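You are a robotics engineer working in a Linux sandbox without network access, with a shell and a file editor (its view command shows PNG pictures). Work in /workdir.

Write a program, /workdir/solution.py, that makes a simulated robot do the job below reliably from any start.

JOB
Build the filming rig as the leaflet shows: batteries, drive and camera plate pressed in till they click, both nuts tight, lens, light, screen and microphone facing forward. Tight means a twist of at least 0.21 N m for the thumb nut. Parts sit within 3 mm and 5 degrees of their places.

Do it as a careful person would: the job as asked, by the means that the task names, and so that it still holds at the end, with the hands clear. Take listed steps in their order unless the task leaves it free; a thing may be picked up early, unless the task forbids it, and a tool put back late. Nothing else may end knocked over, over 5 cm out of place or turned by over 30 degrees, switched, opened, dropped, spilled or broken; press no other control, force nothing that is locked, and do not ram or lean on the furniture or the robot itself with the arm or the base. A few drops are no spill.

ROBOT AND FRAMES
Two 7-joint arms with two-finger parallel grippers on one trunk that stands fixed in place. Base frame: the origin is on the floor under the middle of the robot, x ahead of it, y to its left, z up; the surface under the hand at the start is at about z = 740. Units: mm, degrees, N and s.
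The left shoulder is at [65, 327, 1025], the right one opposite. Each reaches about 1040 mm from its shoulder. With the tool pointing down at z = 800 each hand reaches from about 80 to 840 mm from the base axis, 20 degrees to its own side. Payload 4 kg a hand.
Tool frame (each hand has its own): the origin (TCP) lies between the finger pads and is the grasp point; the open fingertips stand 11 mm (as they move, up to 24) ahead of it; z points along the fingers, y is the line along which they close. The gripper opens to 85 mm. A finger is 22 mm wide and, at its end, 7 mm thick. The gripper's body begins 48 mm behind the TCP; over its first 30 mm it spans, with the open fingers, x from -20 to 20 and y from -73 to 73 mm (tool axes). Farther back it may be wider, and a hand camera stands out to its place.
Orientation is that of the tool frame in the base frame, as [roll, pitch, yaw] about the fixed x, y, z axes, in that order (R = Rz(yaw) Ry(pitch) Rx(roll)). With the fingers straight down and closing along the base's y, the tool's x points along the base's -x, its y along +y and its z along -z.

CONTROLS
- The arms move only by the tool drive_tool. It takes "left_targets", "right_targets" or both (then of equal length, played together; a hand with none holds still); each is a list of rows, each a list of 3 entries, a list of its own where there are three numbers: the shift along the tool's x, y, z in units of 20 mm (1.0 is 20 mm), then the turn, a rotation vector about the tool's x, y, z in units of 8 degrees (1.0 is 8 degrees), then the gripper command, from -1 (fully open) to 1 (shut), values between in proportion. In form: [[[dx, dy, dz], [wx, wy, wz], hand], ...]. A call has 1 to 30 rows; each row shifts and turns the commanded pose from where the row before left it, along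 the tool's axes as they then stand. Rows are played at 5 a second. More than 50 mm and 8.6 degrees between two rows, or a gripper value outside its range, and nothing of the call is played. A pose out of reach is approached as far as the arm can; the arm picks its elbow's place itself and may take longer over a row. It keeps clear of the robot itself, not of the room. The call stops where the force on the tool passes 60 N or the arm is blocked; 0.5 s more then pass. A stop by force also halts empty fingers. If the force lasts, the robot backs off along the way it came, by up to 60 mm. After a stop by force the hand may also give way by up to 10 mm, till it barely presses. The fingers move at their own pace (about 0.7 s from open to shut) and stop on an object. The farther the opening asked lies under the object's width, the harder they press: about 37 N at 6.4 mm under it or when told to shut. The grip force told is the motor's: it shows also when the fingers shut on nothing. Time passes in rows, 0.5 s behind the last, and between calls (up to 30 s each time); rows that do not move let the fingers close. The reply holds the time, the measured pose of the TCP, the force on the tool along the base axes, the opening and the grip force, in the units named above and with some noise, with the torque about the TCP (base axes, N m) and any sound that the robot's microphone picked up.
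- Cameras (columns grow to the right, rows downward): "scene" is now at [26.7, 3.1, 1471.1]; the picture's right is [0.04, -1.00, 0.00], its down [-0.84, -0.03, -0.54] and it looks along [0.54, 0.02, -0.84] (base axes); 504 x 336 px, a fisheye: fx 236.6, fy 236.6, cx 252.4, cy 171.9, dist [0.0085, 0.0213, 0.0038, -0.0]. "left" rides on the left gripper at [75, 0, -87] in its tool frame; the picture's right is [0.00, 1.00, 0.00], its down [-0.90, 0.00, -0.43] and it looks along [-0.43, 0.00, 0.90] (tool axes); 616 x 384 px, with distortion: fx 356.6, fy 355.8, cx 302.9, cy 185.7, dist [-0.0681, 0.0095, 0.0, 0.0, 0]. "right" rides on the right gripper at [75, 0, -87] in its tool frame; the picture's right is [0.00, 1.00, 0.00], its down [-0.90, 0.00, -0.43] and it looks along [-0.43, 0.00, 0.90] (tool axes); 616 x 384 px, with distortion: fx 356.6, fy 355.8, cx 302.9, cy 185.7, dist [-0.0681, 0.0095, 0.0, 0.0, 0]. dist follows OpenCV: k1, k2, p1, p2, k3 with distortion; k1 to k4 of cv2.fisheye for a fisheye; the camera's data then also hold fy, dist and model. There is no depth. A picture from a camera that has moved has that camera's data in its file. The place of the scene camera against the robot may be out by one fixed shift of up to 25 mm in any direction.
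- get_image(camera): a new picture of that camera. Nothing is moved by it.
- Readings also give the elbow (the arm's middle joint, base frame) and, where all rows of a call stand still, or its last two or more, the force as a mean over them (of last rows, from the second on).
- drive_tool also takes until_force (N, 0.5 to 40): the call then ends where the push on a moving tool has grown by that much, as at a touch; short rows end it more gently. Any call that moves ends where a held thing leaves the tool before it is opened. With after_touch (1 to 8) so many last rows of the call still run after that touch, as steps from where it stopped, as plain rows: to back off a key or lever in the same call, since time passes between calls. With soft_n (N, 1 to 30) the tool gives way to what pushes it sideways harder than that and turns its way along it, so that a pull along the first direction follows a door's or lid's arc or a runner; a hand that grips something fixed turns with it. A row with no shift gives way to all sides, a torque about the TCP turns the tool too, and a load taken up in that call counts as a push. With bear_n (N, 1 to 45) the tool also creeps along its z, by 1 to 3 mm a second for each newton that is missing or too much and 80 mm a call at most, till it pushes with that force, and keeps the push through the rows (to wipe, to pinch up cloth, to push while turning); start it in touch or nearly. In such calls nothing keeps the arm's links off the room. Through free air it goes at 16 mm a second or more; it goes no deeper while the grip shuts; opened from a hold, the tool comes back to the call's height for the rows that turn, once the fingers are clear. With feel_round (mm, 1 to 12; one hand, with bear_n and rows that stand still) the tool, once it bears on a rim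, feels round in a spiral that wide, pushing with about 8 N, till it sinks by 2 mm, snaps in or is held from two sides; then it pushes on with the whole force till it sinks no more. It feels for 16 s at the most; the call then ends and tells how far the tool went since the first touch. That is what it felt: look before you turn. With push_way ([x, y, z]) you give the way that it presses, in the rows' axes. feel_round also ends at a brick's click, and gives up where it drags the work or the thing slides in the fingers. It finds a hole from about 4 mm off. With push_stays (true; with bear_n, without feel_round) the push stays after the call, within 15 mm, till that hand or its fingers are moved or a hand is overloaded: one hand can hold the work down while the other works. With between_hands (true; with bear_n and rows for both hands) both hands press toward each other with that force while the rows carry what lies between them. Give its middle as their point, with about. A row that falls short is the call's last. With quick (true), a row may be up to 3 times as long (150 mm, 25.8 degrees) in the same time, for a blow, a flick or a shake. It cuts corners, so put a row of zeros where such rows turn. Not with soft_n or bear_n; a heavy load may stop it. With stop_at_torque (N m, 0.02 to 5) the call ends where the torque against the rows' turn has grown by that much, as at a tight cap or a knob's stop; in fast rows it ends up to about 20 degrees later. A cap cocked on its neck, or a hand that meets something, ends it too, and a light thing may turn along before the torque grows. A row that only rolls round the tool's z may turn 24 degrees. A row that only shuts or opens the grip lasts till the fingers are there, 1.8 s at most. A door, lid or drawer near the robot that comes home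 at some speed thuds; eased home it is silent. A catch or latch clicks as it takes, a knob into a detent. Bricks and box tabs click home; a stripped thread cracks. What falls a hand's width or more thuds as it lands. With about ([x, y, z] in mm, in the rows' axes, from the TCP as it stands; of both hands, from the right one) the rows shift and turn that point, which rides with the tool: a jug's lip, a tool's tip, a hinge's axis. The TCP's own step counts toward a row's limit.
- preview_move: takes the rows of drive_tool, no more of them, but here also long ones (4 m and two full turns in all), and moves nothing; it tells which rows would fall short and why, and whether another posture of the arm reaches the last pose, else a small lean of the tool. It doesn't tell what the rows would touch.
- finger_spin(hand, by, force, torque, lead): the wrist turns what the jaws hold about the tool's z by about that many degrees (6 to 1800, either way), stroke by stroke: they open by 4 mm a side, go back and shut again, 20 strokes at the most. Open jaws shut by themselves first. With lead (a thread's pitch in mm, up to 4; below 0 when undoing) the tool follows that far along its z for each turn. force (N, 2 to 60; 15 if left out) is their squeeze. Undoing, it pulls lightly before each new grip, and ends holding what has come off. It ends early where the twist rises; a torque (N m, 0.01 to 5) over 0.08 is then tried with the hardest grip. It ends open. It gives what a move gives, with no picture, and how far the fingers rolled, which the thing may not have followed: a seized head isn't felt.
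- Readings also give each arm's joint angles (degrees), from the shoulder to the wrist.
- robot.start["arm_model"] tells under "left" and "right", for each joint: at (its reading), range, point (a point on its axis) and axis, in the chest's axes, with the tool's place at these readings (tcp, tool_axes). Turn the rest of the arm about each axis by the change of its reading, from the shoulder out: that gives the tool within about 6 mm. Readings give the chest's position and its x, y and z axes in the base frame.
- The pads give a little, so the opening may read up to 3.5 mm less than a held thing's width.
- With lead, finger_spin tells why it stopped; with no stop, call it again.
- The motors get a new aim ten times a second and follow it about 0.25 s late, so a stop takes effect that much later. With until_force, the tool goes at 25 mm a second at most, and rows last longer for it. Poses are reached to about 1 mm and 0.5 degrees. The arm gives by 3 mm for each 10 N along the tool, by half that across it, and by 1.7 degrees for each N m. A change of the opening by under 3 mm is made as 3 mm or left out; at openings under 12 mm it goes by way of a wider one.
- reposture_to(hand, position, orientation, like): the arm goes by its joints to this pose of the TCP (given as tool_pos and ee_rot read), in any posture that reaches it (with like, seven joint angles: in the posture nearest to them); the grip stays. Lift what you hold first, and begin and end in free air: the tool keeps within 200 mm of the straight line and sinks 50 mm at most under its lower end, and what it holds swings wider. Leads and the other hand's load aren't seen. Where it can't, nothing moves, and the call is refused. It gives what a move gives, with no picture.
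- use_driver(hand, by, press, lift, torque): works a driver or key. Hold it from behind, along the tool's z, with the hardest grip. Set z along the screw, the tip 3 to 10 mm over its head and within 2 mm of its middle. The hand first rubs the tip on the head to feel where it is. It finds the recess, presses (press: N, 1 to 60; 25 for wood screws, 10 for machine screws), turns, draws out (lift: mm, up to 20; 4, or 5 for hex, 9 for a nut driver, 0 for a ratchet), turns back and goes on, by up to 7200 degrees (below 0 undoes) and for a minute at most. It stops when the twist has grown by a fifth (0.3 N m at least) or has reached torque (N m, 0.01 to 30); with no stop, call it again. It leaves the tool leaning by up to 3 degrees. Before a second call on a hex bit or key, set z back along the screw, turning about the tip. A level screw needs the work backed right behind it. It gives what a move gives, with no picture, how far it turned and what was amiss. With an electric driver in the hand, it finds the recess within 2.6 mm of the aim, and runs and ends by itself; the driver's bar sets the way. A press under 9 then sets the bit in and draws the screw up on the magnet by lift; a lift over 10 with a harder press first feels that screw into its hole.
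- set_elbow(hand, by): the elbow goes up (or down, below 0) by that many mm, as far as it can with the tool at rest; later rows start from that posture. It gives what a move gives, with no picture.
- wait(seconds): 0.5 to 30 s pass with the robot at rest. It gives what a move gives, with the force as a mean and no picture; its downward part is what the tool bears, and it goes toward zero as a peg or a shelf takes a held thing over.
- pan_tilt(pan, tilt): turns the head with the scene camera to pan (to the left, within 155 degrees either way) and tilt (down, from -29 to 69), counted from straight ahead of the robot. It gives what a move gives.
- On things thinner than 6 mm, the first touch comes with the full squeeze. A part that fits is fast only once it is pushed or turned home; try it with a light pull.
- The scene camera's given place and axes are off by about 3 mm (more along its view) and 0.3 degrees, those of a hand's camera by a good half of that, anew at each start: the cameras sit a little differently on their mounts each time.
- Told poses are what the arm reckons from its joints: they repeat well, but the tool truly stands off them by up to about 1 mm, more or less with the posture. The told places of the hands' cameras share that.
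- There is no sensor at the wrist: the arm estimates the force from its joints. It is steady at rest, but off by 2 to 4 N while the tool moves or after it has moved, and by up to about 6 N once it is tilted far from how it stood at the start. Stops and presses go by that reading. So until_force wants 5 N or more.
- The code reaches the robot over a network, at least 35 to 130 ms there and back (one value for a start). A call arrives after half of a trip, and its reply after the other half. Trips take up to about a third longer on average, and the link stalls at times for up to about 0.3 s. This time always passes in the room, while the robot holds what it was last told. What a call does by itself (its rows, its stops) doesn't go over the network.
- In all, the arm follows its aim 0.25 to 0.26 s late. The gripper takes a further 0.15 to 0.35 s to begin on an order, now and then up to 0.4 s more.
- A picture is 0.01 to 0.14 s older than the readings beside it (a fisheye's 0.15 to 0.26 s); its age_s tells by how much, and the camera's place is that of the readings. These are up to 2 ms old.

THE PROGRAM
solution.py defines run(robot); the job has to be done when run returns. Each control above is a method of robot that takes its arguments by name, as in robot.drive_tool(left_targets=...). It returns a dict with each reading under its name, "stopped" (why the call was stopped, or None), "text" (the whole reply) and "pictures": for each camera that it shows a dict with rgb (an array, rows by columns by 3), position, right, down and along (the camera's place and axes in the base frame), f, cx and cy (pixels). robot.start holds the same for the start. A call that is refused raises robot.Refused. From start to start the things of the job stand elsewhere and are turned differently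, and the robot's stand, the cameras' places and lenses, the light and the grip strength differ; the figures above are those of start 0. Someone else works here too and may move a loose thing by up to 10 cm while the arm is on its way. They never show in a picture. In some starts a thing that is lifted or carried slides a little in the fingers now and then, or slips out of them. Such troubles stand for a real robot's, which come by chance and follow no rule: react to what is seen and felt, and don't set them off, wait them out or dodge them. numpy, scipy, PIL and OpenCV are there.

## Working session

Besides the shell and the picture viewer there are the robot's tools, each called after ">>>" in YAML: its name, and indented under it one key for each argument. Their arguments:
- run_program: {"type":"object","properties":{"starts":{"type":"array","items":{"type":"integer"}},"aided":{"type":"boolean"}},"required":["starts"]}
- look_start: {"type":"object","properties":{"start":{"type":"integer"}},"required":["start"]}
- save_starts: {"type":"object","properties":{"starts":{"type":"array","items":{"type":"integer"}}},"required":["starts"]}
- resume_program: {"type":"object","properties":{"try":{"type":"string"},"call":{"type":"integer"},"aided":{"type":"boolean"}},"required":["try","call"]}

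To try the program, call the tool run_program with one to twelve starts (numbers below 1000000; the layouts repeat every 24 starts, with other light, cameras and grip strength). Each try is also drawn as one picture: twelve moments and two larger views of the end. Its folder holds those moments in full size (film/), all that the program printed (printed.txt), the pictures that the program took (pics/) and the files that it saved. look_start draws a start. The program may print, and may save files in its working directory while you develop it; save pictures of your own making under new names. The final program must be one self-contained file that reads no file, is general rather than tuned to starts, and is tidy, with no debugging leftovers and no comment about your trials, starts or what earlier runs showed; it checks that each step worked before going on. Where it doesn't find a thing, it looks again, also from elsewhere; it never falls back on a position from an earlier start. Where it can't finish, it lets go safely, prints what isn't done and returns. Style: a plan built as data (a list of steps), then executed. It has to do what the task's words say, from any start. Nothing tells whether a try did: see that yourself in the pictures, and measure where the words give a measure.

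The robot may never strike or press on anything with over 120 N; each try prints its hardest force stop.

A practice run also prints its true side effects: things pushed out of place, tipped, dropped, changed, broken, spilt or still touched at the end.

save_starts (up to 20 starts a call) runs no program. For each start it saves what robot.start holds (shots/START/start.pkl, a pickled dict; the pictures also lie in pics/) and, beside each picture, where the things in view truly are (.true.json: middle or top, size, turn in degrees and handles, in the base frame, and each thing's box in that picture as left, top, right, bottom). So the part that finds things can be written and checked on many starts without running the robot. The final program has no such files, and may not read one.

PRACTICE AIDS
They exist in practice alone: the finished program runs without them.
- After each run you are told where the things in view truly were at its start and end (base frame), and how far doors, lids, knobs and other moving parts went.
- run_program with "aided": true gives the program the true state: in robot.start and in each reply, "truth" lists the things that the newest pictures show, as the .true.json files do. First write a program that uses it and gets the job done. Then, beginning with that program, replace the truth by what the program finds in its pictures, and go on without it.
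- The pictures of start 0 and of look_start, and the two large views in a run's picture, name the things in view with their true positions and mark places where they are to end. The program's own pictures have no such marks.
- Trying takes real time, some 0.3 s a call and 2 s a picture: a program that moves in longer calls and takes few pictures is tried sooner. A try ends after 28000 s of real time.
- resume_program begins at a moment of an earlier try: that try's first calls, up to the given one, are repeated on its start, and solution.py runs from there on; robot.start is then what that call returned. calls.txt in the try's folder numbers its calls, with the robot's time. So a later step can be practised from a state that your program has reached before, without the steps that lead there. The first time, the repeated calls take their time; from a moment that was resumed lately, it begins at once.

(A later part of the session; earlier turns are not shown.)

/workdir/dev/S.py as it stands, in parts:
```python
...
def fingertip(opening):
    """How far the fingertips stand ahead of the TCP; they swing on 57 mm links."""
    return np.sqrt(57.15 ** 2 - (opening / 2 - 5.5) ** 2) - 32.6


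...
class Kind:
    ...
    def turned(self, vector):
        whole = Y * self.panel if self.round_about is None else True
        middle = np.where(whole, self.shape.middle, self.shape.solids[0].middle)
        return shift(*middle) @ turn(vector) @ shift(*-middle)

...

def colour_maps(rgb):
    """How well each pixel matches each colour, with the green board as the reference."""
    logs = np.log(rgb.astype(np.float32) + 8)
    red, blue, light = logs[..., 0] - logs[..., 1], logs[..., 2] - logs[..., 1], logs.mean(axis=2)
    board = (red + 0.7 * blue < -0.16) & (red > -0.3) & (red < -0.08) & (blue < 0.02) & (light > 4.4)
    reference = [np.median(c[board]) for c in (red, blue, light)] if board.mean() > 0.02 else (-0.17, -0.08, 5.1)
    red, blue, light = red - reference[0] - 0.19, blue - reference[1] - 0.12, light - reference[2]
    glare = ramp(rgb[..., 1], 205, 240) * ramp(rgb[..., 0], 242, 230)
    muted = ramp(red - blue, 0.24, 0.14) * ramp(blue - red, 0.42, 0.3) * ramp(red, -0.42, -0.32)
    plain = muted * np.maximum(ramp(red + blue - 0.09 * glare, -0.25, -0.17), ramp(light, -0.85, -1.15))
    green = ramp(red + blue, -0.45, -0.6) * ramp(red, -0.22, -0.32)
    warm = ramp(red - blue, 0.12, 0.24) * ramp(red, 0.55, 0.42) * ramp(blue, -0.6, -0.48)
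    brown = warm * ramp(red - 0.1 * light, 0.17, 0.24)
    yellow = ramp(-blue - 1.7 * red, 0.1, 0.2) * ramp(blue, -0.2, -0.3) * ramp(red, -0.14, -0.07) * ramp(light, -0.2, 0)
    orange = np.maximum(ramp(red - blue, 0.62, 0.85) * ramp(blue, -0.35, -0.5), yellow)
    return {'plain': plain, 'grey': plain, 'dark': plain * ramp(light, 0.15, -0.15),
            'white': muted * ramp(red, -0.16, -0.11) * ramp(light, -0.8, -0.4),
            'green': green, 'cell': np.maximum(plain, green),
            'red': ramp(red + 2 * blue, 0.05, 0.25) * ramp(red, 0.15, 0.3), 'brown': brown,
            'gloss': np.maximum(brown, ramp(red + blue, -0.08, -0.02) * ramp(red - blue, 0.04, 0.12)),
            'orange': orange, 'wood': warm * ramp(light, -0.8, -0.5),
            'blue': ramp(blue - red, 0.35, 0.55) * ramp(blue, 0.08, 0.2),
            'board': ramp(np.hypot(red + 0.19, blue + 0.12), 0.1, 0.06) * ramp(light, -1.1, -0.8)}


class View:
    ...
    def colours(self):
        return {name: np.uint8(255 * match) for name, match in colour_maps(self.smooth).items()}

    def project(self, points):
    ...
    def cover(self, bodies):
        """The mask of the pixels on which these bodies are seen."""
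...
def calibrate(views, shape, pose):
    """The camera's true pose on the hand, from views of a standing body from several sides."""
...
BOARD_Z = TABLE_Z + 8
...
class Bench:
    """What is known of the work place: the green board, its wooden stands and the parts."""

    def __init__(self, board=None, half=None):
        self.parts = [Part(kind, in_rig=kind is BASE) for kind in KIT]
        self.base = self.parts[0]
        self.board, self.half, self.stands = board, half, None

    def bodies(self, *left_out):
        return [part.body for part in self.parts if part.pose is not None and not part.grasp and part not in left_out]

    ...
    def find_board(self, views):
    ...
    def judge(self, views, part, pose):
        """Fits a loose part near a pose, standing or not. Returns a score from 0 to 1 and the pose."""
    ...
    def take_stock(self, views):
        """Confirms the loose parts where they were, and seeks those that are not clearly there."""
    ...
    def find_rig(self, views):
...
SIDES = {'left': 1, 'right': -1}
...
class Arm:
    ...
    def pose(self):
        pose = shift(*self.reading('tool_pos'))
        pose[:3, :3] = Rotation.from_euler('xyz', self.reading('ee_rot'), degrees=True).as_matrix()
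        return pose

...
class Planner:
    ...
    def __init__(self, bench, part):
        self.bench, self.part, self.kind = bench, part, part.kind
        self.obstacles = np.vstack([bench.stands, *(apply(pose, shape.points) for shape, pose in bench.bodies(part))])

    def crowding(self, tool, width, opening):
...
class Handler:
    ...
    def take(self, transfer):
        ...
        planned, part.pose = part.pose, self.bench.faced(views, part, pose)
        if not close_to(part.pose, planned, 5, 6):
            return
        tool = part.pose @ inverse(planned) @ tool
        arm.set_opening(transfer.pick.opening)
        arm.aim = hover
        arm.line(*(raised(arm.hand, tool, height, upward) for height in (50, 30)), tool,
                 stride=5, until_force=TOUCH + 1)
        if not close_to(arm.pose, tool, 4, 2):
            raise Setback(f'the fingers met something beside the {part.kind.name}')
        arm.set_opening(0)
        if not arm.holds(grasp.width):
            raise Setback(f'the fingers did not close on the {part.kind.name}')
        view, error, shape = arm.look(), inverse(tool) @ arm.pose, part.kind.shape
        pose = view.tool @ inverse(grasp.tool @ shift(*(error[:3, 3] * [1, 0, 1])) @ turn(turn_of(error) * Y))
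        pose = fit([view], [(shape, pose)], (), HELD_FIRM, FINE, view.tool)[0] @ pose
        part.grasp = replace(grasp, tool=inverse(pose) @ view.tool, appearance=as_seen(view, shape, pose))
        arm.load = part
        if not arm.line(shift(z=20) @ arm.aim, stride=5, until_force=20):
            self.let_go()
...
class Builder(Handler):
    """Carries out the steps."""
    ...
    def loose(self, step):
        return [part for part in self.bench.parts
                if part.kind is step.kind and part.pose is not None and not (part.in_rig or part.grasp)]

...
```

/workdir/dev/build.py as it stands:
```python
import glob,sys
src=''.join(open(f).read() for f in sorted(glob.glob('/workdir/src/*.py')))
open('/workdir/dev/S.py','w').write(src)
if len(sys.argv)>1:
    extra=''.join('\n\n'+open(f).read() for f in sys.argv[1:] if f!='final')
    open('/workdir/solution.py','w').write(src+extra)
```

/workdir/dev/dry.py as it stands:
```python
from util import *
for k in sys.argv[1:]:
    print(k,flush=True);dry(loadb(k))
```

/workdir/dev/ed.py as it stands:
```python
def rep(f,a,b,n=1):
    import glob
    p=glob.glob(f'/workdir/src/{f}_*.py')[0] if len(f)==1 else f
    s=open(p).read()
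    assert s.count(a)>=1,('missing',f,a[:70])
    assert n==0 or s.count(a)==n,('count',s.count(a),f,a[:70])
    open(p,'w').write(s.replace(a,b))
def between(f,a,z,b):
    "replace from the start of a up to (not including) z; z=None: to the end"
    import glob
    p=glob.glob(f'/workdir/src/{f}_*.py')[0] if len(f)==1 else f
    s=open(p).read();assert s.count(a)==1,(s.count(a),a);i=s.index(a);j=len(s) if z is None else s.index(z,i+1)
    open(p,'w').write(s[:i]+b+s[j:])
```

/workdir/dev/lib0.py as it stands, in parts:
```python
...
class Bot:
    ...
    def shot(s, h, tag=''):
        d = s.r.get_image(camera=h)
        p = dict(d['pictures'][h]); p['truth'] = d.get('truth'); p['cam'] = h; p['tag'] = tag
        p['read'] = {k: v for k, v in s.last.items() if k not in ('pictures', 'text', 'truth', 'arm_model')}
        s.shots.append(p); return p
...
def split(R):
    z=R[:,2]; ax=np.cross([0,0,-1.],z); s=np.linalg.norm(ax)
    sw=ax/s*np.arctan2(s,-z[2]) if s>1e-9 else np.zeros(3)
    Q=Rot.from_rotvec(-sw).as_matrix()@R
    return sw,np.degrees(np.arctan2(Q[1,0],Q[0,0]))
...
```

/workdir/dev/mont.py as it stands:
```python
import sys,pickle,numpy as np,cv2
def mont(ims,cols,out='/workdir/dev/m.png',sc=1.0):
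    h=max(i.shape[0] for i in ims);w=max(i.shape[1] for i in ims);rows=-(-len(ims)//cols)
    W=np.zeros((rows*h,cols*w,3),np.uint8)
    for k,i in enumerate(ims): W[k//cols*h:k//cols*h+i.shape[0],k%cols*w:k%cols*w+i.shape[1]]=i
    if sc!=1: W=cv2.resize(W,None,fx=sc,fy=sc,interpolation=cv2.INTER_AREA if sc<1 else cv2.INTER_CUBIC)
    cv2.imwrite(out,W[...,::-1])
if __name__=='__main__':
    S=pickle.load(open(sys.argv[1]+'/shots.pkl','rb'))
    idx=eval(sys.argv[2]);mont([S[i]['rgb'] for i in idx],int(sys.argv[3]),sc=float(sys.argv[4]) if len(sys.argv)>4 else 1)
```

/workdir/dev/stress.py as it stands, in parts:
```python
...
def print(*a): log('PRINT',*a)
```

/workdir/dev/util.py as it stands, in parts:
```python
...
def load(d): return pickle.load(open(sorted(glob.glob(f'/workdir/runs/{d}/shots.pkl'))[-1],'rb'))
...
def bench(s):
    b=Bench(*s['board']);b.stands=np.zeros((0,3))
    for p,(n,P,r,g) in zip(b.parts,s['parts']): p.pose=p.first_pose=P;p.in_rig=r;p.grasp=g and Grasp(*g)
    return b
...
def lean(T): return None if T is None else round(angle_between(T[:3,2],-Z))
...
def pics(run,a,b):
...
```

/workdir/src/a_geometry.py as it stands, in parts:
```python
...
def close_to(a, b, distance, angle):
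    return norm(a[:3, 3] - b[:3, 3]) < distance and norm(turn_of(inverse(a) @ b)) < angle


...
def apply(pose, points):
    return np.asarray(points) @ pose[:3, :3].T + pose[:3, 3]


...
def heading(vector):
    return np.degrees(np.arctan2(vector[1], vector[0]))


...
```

```bash
cd /workdir/dev; cat > e1.py <<'EOF'
from ed import *
rep('d', '''def colour_maps(rgb):
    """How well each pixel matches each colour, with the green board as the reference."""
''', '''def colour_maps(rgb, fingers):
    """How well each pixel matches each colour. The reference is the green board, told by the grey fingers' cast."""
''')
rep('d', '''    board = (red + 0.7 * blue < -0.16) & (red > -0.3) & (red < -0.08) & (blue < 0.02) & (light > 4.4)
    reference = [np.median(c[board]) for c in (red, blue, light)] if board.mean() > 0.02 else (-0.17, -0.08, 5.1)
''', '''    cast = np.median(red[fingers])
    board = (red + 1.4 * blue < -0.17) & (np.abs(red - cast + 0.17) < 0.09) & (light > 4.4)
    reference = 0.8 * cast - 0.155, -0.55 * cast - 0.085, 5.1
    if board.mean() > 0.02:
        reference = [np.median(channel[board]) for channel in (red, blue, light)]
''')
rep('d', '''        return {name: np.uint8(255 * match) for name, match in colour_maps(self.smooth).items()}
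''', '''        maps = colour_maps(self.smooth, self.cover(self.blockers[:1]))
        return {name: np.uint8(255 * match) for name, match in maps.items()}
''')
EOF
python3 e1.py; python3 build.py; cat > t.py <<'EOF'
from util import *
V=pics('022_start120',7,80)
b=Bench();b.find_board(V[:2]);print(b.board[:3,3],b.half);b.find_board(V[:14]);b.find_rig(V[:14]);print(b.board[:3,3],b.half)
for h in SIDES: calibrate([v for v in V if v.shot['cam']==h],*b.base.body)
b.take_stock(V)
print([(p.kind.name[:6],p.pose is not None and round(b.judge(V,p,p.pose)[0],2)) for p in b.parts[1:]])
EOF
python3 t.py | sed 's/np.float64//g'; for s in $(seq 121 131); do echo "$s: $(cat ../runs/022_start$s/printed.txt | tr '\n' '|' | cut -c1-600)"; done
```

```text
[476.32  33.77 748.  ] [168.17 436.87]
[478.41  33.38 748.  ] [169.98 440.43]
[('drive', (0.47)), ('filter', (0.57)), ('wooden', (0.44)), ('wooden', (0.44)), ('camera', (0.62)), ('cradle', (0.6)), ('thumb ', (0.61)), ('thumb ', (0.63)), ('camera', (0.49)), ('top ba', (0.58)), ('batter', (0.45)), ('batter', (0.43)), ('microp', (0.48)), ('light', (0.5)), ('receiv', (0.52))]
121: The rig is built.|
122: The rig is built.|
123: The rig is built.|
124: The rig is built.|
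125: The rig is built.|
126: stand the cradle in its shoe: the fingers met something beside the cradle|The rig is built.|
127: press in the camera plate: stopped in row 6 (left hand): the held thing left the tool; the commanded pose is now the measured one|press in the camera plate: the camera plate is not where it was|slide the left grip on: stopped (left hand): the held thing left the tool; the commanded pose is now the measured one|lay the top bar on: the fingers did not close on the top bar|The rig is built.|
128: The rig is built.|
129: press in the left battery: stopped (left hand): the held thing left the tool; the commanded pose is now the measured one|press in the right battery: the fingers did not close on the battery|press in the right battery: stopped in row 8 (left hand): the held thing left the tool; the commanded pose is now the measured one|The rig is built.|
130: The rig is built.|
131: lay the microphone in its cradle: the fingers met something beside the microphone|lay the microphone in its cradle: the fingers met something beside the microphone|lay the microphone in its cradle: the fingers met something beside the microphone|The rig is built.|
```

```bash
cd /workdir; sed -n 70,200p src/f_motion.py; cat dev/spy.py; cat dev/S.sh
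```

```text
    poses = (righted(tool, share) for share in np.linspace(0, 1, 9))
    return next((pose for pose in poses if strain(hand, pose) < np.inf), tool)


class Arm:
    """One arm with its gripper, its camera and its load.

    aim is the pose that the rows have commanded. The sounds of catches are added to the list sounds.
    """

    def __init__(self, robot, hand, sounds):
        self.robot, self.hand, self.sounds, self.reply = robot, hand, sounds, robot.start
        self.aim, self.opening, self.load = self.pose, min(self.width, WIDE_OPEN), None
        picture, camera = robot.start['pictures'][hand], np.eye(4)
        camera[:3] = np.column_stack([picture[key] for key in ('right', 'down', 'along', 'position')])
        self.mount = inverse(self.pose) @ placed(camera[:3, 3], turn(turn_of(camera)))
        self.parking = shift(380, 520 * SIDES[hand], 1200) @ pointing_down(90 * SIDES[hand])

    def reading(self, name):
        return np.array(self.reply[f'{self.hand}_{name}'], float)

    @property
    def pose(self):
        pose = shift(*self.reading('tool_pos'))
        pose[:3, :3] = Rotation.from_euler('xyz', self.reading('ee_rot'), degrees=True).as_matrix()
        return pose

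    @property
    def width(self):
        return float(self.reading('grip_width'))

    def holds(self, width):
        return max(1.5, width - 4.5) < self.width < width + 3

    def command(self, control, **arguments):
        """Calls one of the robot's controls; tells whether it ran without a stop."""
        try:
            self.reply = getattr(self.robot, control)(**arguments)
        except self.robot.Refused as refusal:
            raise Setback(f'{control} was refused: {refusal}') from refusal
        self.aim = self.pose
        self.sounds.extend(re.findall('snap|click|pop', ' '.join(re.findall('heard:.*', self.reply['text']))))
        return not self.reply['stopped']

    def row(self, move=np.eye(4)):
        return [(move[:3, 3] / 20).tolist(), (turn_of(move) / 8).tolist(), 1 - 2 * self.opening / WIDE_OPEN]

    def play(self, rows, **options):
        return all(self.command('drive_tool', **{f'{self.hand}_targets': rows[first:first + 30]}, **options)
                   for first in range(0, len(rows), 30))

    def line(self, *goals, stride=40.0, **options):
        """Moves straight through poses, by stride mm a row; tells whether nothing stopped it."""
        poses = [self.aim]
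        for goal in goals:
            start = poses[-1]
            way, twist = goal[:3, 3] - start[:3, 3], turn_of(inverse(start) @ goal)
            count = int(max(norm(way) / stride, norm(twist) / min(stride, 8))) + 1
            poses += [shift(*(k / count * way)) @ start @ turn(k / count * twist) for k in range(1, count + 1)]
        arrived = self.play([self.row(inverse(a) @ b) for a, b in zip(poses, poses[1:])], **options)
        if arrived:
            self.aim = goals[-1]
        return arrived

    def move(self, *goals, **options):
        """Like line, where nothing should be in the way. It makes up for what an earlier push left over."""
        for _ in range(2):
            if not self.line(*goals, **options):
                raise Setback(self.reply['stopped'])
            if close_to(self.pose, self.aim, 4, 3):
                return
            self.aim, goals = self.pose, goals[-1:]
        if not close_to(self.pose, goals[-1], 15, 5):
            raise Setback(f'the {self.hand} arm fell short')

    def settle(self, goal):
        """Moves to a near pose and takes out what the joints' friction leaves over."""
        self.move(goal)
        for _ in range(2):
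            if not close_to(self.pose, goal, 0.6, 0.3):
                miss = inverse(self.pose) @ goal
                self.move(self.aim @ shift(*(0.6 * miss[:3, 3])) @ turn(0.8 * turn_of(miss)))
                self.aim = goal

    def reposture(self, goal, bound_for):
        """Moves by the joints, if there is a way, ending with the elbow up and the wrist ready for a later pose."""
        joints = [*posture(self.hand, goal)[:6].tolist(), float(posture(self.hand, bound_for)[6])]
        orientation = Rotation.from_matrix(goal[:3, :3]).as_euler('xyz', degrees=True)
        try:
            arrived = self.command('reposture_to', hand=self.hand, position=goal[:3, 3].tolist(),
                                   orientation=orientation.tolist(), like=joints)
        except Setback:
            return False
        if not arrived:
            raise Setback(self.reply['stopped'])
        self.aim = goal
        return True

    def swing_to(self, goal, bound_for=None):
        """Moves through free air by the joints, if need be between easier poses, or else straight."""
        for _ in range(2):
            for stage in (goal, eased(self.hand, goal, 50), eased(self.hand, goal, 120), righted(goal)):
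                if self.reposture(stage, stage if bound_for is None else bound_for):
                    if stage is not goal:
                        self.move(goal)
                    return
            self.move(eased(self.hand, righted(self.aim), (norm(to_wrist(self.hand, self.aim)) - 520) / 2))
        self.move(righted(goal), goal)

    def bear_down(self, force, way=0 * X, **options):
        """Presses straight down, and keeps pressing along a level way if one is given."""
        count = max(4, round(norm(way) / 2))
        row = self.row(shift(*(way @ self.aim[:3, :3] / count)))
        self.play([row] * count, bear_n=force, push_way=(-self.aim[2, :3]).tolist(), **options)

    def spin(self, degrees, torque, lead):
        """Turns a nut in strokes. Returns how far the fingers rolled, and whether the twist rose to torque."""
        self.command('finger_spin', hand=self.hand, by=degrees, force=20, torque=torque, lead=lead)
        self.opening, stop = self.width, self.reply['stopped'] or ''
        if stop and 'twist' not in stop:
            raise Setback(stop)
        return self.reply['fingers rolled'], 'rose to the torque' in stop

    def set_opening(self, opening):
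        self.opening = float(np.clip(opening, 0, WIDE_OPEN))
        self.play([self.row()] * 2)

    def look(self):
        self.line(self.aim)
        picture = self.robot.get_image(camera=self.hand)['pictures'][self.hand]
        return View(picture, self.pose, self.width, self.mount)
import pickle,time,os,sys,traceback,builtins
np.set_printoptions(precision=1,suppress=True,linewidth=200)
KN={'rig base':BASE,'rig battery':BATTERY,'video drive':DRIVE,'camera plate':PLATE,'video camera':CAMERA,'wooden grip':GRIP,'top bar':BAR,'thumb nut':NUT,'video light':LIGHT,'sound receiver':RECEIVER,'microphone cradle':CRADLE,'warm filter':FILTER,'microphone':MICROPHONE}
SPY=None
def log(*a):
    with open('log.txt','a') as f: builtins.print(f"{SPY.n} {SPY.last['clock']:.0f}s",*a,file=f)
def print(*a): builtins.print(*a);log('PRINT',*a)
def stack(): return '>'.join(f.name for f in traceback.extract_stack()[:-2] if f.name not in('<module>','run','f','w','command','play','<genexpr>','line','move','main','carry_out','bring','fetch','highest','real_run') and 'solution' in f.filename)
class Spy:
    def __init__(s,r): s.r=r;s.start=r.start;s.Refused=r.Refused;s.shots=[];s.last=r.start;s.tag='';s.n=0;s.T=[]
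    def __getattr__(s,n):
        def f(**k):
            t=time.time();s.n+=1
            try: d=getattr(s.r,n)(**k)
            except s.Refused: log('   REFUSED',stack(),{a:np.round(b).tolist() if isinstance(b,list) and len(b)<8 and 'targets' not in a else str(b)[:20] for a,b in k.items()});raise
            if n=='get_image':
                p=dict(d['pictures'][k['camera']]);p.update(truth=d.get('truth'),cam=k['camera'],tag=s.tag,where=stack(),n=s.n,read={k:v for k,v in s.last.items() if k not in('pictures','text','truth','arm_model')},
                  parts=[(q.kind.name,q.pose,q.in_rig,q.grasp and (q.grasp.tool,q.grasp.width)) for q in s.b.bench.parts],mount=s.b.arms[k['camera']].mount,board=(s.b.bench.board,s.b.bench.half))
                with open('shots.pk','ab') as g: pickle.dump(p,g)
                s.shots.append(0);s.T0=s.T;s.T=d.get('truth') or [];log('   shot',len(s.shots)-1,stack())
            else:
                s.last=d;h=k.get('hand') or ('left' if 'left_targets' in k else 'right')
                with open('text.txt','a') as g: builtins.print(s.n,d['clock'],stack(),h[0],n[:6],*[f'{a}={len(b) if "targets" in a else b}' for a,b in k.items() if a not in('hand','position','orientation','like','push_way')],np.array(d[h+'_tool_pos']),np.array(d[h+'_ee_rot']),'F',np.array(d[h+'_contact_force']),'w',d[h+'_grip_width'],*(['Tz',d[h+'_torque'][2]] if 'screw' in stack() else []),np.int32(d[h+'_joint angles']),(d['stopped'] or '')[:110],*re.findall('heard.*|fingers rolled.*|.*felt.*|.*first touch.*',d['text']),f'{time.time()-t:.0f}',file=g)
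            return d
        return f
def terr(K,P):
    T=[t for t in SPY.T if KN.get(t['name']) is K]
    if P is None or not T: return ''
    m=apply(P,K.shape.middle);t=min(T,key=lambda t:norm(m-t['centre']));dy=wrap(heading(P[:3,0])-t['yaw']) if K is not MICROPHONE else wrap(heading(P[:3,1])-90-t['yaw'])
    if K.reversible: dy=wrap(2*dy)/2
    return f"err {m-t['centre']} yaw {0 if K.round_about is Z else dy:.1f} tilt {K.tilt(P):.1f}/{t['tilt']}"
def wrapm(c,n,after):
    o=getattr(c,n)
    def w(*a,**k):
        t=time.process_time();r=o(*a,**k)
        try: after(r,time.process_time()-t,*a,**k)
        except Exception as e: log('SPYERR',n,repr(e))
        return r
    setattr(c,n,w)
def lean(T): return None if T is None else round(angle_between(T[:3,2],-Z))
wrapm(Bench,'refine',lambda r,t,b,v,p,q: 'seek' in stack() or log('   judge',p.kind.name,round(r[0],2),apply(r[1],p.kind.shape.middle),round(p.kind.tilt(r[1])),terr(p.kind,r[1])))
wrapm(Bench,'seek',lambda r,t,b,v,p,**k: log('   seek',p.kind.name,round(r[0],2),r[1] is not None and (apply(r[1],p.kind.shape.middle),round(p.kind.tilt(r[1]))),terr(p.kind,r[1]),f'{t:.0f}s'))
wrapm(Bench,'fit_rig',lambda r,t,b,*a: log('   rig',round(r[0],2),apply(r[1],b.base.pose[:3,3]),round(heading((r[1]@b.base.pose)[:,0]),2),terr(BASE,r[1]@b.base.pose)))
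wrapm(Bench,'find_board',lambda r,t,b,v: log('   board',b.board[:3,3],turn_of(b.board)[2].round(1),b.half))
wrapm(Planner,'transfer',lambda r,t,p,s0,g,*a: 'stopover' in stack() or log('   plan',p.kind.name,len(g.poses),round(r.cost,1),r.hand,r.grasp and (r.grasp.width,r.grasp.cost,lean(r.grasp.tool),lean(r.pick.tool),round(r.pick.cost),r.pick.opening),f'{t:.1f}s'))
wrapm(Handler,'calibrate_camera',lambda r,t,s,h,v: log('   mount',h,s.arm.mount[:3,3],turn_of(s.arm.mount).round(2).tolist()))
wrapm(Builder,'lower',lambda r,t,s,st,g,e: log('   lower',r,round(e,1),s.arm.pose[:3,3]-g[:3,3]))
wrapm(Builder,'press_top',lambda r,t,s,*a: log('   press_top',round(r,1),s.clicked))
SC=[]
_scored=scored
def scored(*a,**k):
    r=_scored(*a,**k);SC.append(r);del SC[:-40]
    if sys._getframe(1).f_code.co_name in('screw_down','follow_rig') or stack().endswith('inspect'):
        K=[K for K in KIT if K.shape is a[1]][0];log('   fit',stack(),K.name,round(r[0],2),(inverse(a[2])@r[1])[:3,3],turn_of(inverse(a[2])@r[1]),terr(K,r[1]))
    return r
_ls=Handler.load_is_steady
def w(s,v):
    p=s.arm.load;g=p.grasp;b=copy.copy(v);b.blockers=v.blockers[:1];F=lambda: round(fit([b],[(g.appearance,p.pose)],(),(.01,)*6,(0.5,),v.tool)[1],2)
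    f=F();r=_ls(s,v);d=inverse(v.tool)@p.pose@g.tool
    log('   held' if r else '   SLID',p.kind.name,f,F(),apply(d,Z*10)-Z*10,turn_of(d),terr(p.kind,p.pose));return r
Handler.load_is_steady=w
_co=Builder.carry_out
def w(s,step):
    SPY.b=s;SPY.tag=step.title;log("STEP",step.title);return _co(s,step)
Builder.carry_out=w
real_run=run
def run(robot):
    global SPY
    SPY=Spy(robot);t=time.time()
    try: real_run(SPY)
    except Exception as e: log(traceback.format_exc());builtins.print('CRASH',repr(e)[:100])
    d=robot.get_image(camera='scene');pickle.dump(d.get('truth'),open('end.pkl','wb'))
    log('END',round(time.time()-t),'cpu',round(time.process_time()))
S() { sed 's/  */ /g; s/\[ /[/g; s/drive_ //; s/\(left\|right\)_targets=/n/; s/array//' | cut -c1-${1:-200}; }
export OMP_NUM_THREADS=1
T() { awk -v a=$2 -v b=$3 '$1>=a && $1<=b' /workdir/runs/$1/text.txt | sed 's/stopped in row \([0-9]*\) ([a-z]* hand): the force on the tool changed.*/TOUCH\1/; s/; the commanded pose.*//' | S ${4:-170}; }
L() { grep -v ' shot ' /workdir/runs/$1/log.txt | awk -v a=$2 -v b=$3 '$1>=a && $1<=b' | S ${4:-140}; }
Q() { L $1 $2 $3 ${4:-130} | grep -v ' rig \| board \|seek base\|REFUSED' | awk '!(/judge| fit /&&s[$1]++)' | sed 's/ [0-9]*s / /'; }
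```

```bash
cd /workdir/dev; cat > t.py <<'EOF'
from util import *
import json
ims=[]
for run in ('022_start131','022_start126'):
    F=sorted(glob.glob(f'/workdir/runs/{run}/pics/*t.json'),key=lambda f:int(f.split('/')[-1].split('_')[0]))
    P=[(int(f.split('/')[-1].split('_')[0]),json.load(open(f))['position']) for f in F]
    for i,(n,p) in enumerate(P):
        if n>100 and p[1]>740:
            for k in (i-2,i-1):
                v=pics(run,P[k][0],P[k][0])[0];print(run,v.shot,v.tool[:3,3],lean(v.tool),round(heading(v.tool[:,0])));ims.append(cv2.resize(v.rgb,None,fx=.7,fy=.7))
mont(ims,4)
EOF
python3 t.py
```

```text
Traceback (most recent call last):
  File "/workdir/dev/t.py", line 11, in <module>
    mont(ims,4)
    ~~~~^^^^^^^
  File "/workdir/dev/mont.py", line 3, in mont
    h=max(i.shape[0] for i in ims);w=max(i.shape[1] for i in ims);rows=-(-len(ims)//cols)
ValueError: max() iterable argument is empty
```

View /workdir/dev/m.png

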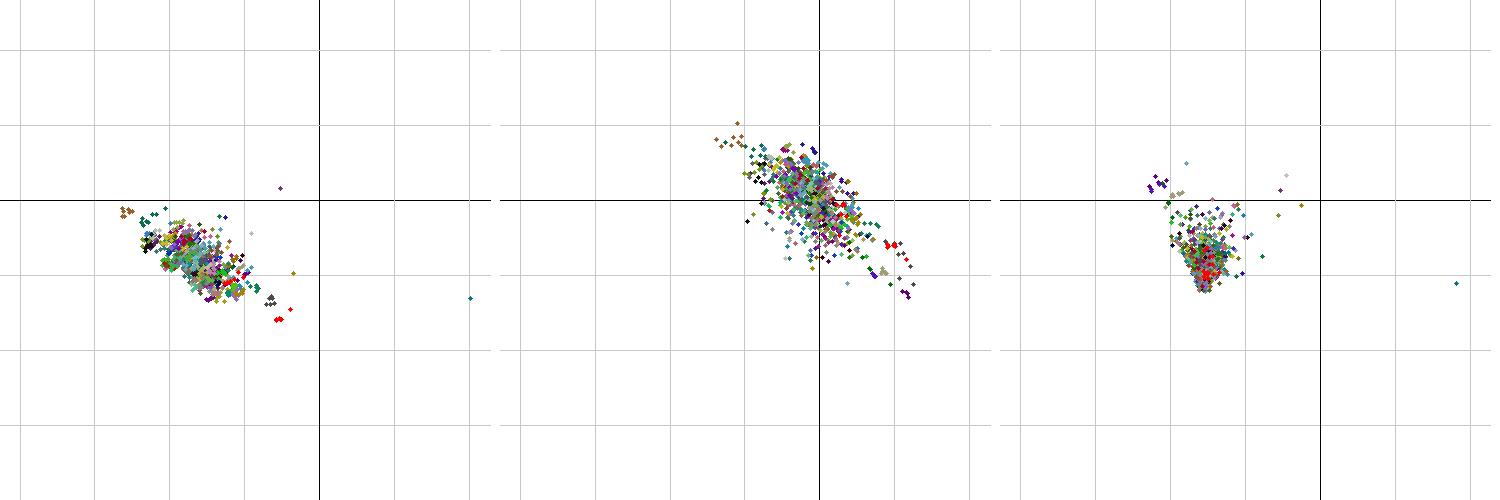

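```bash
cd /workdir/dev; cat > t.py <<'EOF'
from util import *
import json
for run in ('022_start131','022_start126'):
    F=sorted(glob.glob(f'/workdir/runs/{run}/pics/*t.json'),key=lambda f:int(f.split('/')[-1].split('_')[0]))
    P=[(f.split('/')[-1][:5],json.load(open(f))['position']) for f in F]
    print(len(P),' '.join(f"{n}:{p[0]:.0f},{p[1]:.0f},{p[2]:.0f}" for n,p in P[-75:] if p[2]<1010 or abs(p[1])>560))
EOF
python3 t.py; ls ../runs/022_start131
```

```text
191 600_r:424,-243,938 605_r:425,-242,872 636_r:604,245,987 641_r:605,244,923 673_r:561,-389,926 680_l:381,595,1286 682_r:381,-596,1288 705_r:382,-642,1207 720_r:653,-646,1207 728_r:561,-389,926 736_l:380,595,1287 738_r:381,-596,1286 783_r:561,-388,926 791_l:380,594,1287 793_r:381,-595,1288 815_r:408,-591,1206 830_r:629,-594,1206 838_r:561,-388,926 844_r:561,-388,860
171 481_r:224,-224,934 490_r:226,-212,931 501_l:208,-243,914 506_l:207,-248,847 526_r:572,78,924 531_r:573,76,860 551_r:384,-217,989 556_r:340,-132,990 561_r:341,-132,989 565_r:483,-178,988 569_r:483,-176,988 589_r:649,-289,978 594_r:649,-290,911 628_l:566,258,949 634_l:565,258,883 667_r:532,-186,938 674_l:380,594,1287 676_r:380,-596,1288 722_r:532,-186,938 728_r:533,-185,873 757_l:610,350,962 762_l:610,350,897 796_r:521,-340,930 801_r:521,-340,867
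calls.txt
film
film.png
pics
printed.txt
solution.py
```

```bash
cd /workdir/dev; awk '($1>=671&&$1<=680)||($1>=727&&$1<=733)||($1>=782&&$1<=788)||($1>=837&&$1<=843)' ../runs/022_start131/calls.txt | cut -c1-170; awk '($1>=666&&$1<=672)||($1>=721&&$1<=727)' ../runs/022_start126/calls.txt | cut -c1-170; cat > t.py <<'EOF'
from util import *
V=[pics(r,n,n)[0] for r,n in (('022_start131',673),('022_start131',844),('022_start126',667),('022_start126',728))]
for v in V: print(v.tool[:3,3],lean(v.tool),round(heading(v.tool[:,0])))
mont([v.rgb for v in V],2)
EOF
python3 t.py
```

```text
671 1449.8 s drive_tool
672 1449.8 s get_image
673 1451.9 s drive_tool
674 1454.6 s drive_tool
675 1455.4 s drive_tool
676 1455.4 s get_image
677 1457.0 s drive_tool
678 1460.4 s drive_tool
679 1461.1 s drive_tool
680 1464.0 s drive_tool
727 1537.5 s drive_tool
728 1539.6 s drive_tool
729 1540.4 s drive_tool
730 1540.4 s get_image
731 1542.5 s drive_tool
732 1545.9 s drive_tool
733 1546.7 s drive_tool
782 1626.5 s drive_tool
783 1627.2 s drive_tool
784 1627.3 s get_image
785 1629.0 s drive_tool
786 1632.5 s drive_tool
787 1633.9 s drive_tool
788 1634.6 s drive_tool
666 1489.9 s drive_tool
667 1490.0 s get_image
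668 1491.5 s drive_tool
669 1495.2 s drive_tool
670 1497.3 s drive_tool
671 1498.0 s drive_tool
672 1498.0 s get_image
721 1598.7 s drive_tool
722 1600.5 s drive_tool
723 1601.6 s drive_tool
724 1602.3 s drive_tool
725 1603.9 s drive_tool
726 1604.6 s drive_tool
727 1604.7 s get_image
[ 488.94 -409.74  838.14] 0 16
[ 488.55 -409.49  773.24] 0 16
[ 467.44 -223.55  851.21] 0 30
[ 468.08 -223.17  785.47] 0 31
```

View /workdir/dev/m.png

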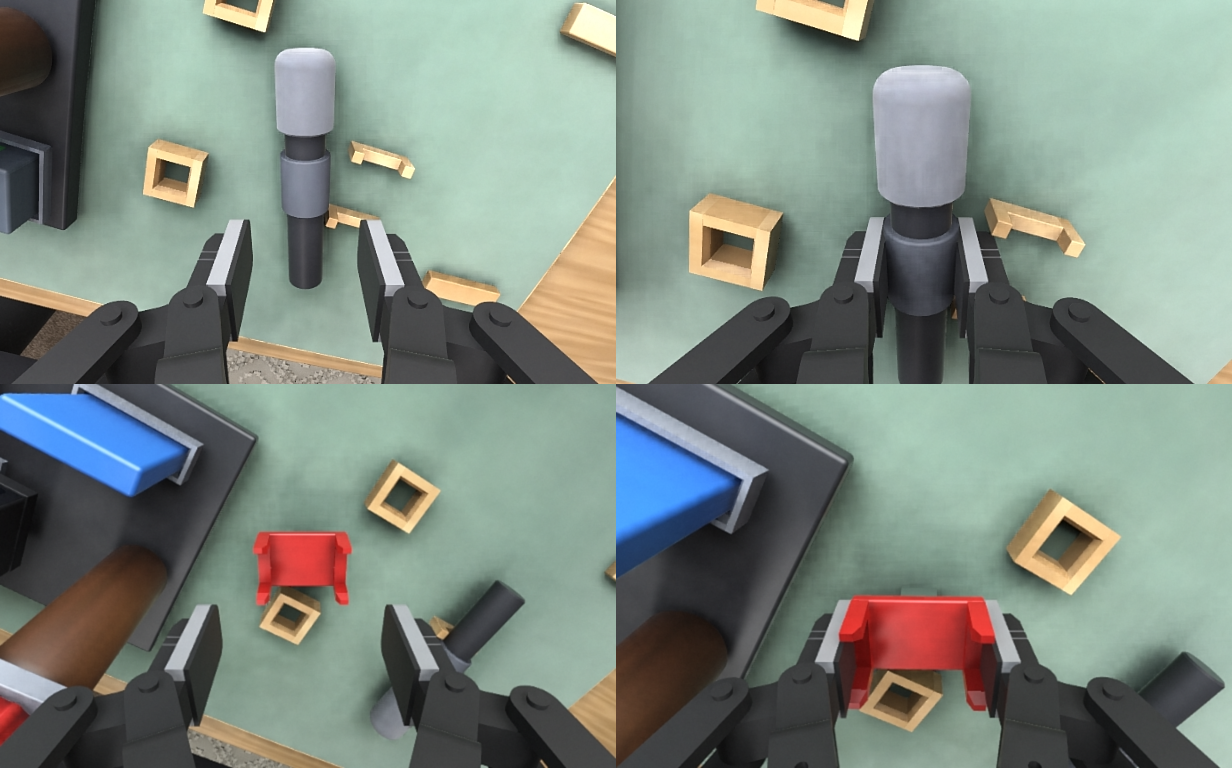

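```bash
cd /workdir/dev; cat > e1.py <<'EOF'
from ed import *
rep('e', '''    """What is known of the work place: the green board, its wooden stands and the parts."""
''', '''    """What is known of the work place: the green board, its wooden stands, bumps that were felt, and the parts."""
''')
rep('e', "        self.board, self.half, self.stands = board, half, None\n", "        self.board, self.half, self.stands, self.bumps = board, half, None, []\n")
rep('g', '''        self.obstacles = np.vstack([bench.stands, *(apply(pose, shape.points) for shape, pose in bench.bodies(part))])
''', '''        others = (apply(pose, shape.points) for shape, pose in bench.bodies(part))
        self.obstacles = np.vstack([bench.stands, *bench.bumps, *others])
''')
rep('h', '''        if not close_to(arm.pose, tool, 4, 2):
''', '''        if not close_to(arm.pose, tool, 4, 2):
            tips = apply(arm.pose, [(0, side * (arm.width / 2 + 6), fingertip(arm.width)) for side in (-1, 1)])
            self.bench.bumps.extend(tips[tips[:, 2] < BOARD_Z + 30])
''')
EOF
python3 e1.py; python3 build.py; awk 'length>120' ../src/*.py
cat > upend.py <<'EOF'
_co3=Builder.carry_out
def w(s,step):
    if s.bench.board is not None:
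        if not hasattr(s,'dice'): s.dice=int(abs(s.bench.board[0,3])*100)%4
        if (s.dice,step.title) in ((0,'press in the drive'),(1,'tighten the right thumb nut')):
            for p in s.loose(step): p.pose=p.pose@p.kind.turned(180*Y);print('UPEND',p.kind.name)
    return _co3(s,step)
Builder.carry_out=w
EOF
python3 build.py spy.py; (timeout 400 python3 dry.py 34 > /tmp/f1.txt 2>&1 & timeout 400 python3 -u mock.py 50 2>&1 | tail -8; wait); cat /tmp/f1.txt
```

```text
ok
34
   wooden grip r cost 409 w 33 g 44.0 pick 23 113 place 15 203 ('STOP', array([505.,  15., 764.]), 90) 59s
   wooden grip l cost 185 w 33 g 44.0 pick 32 51 place 60 90 0 1s
   top bar r cost 44 w 22 g 40 pick 6 3 place 0 1 0 1s
```

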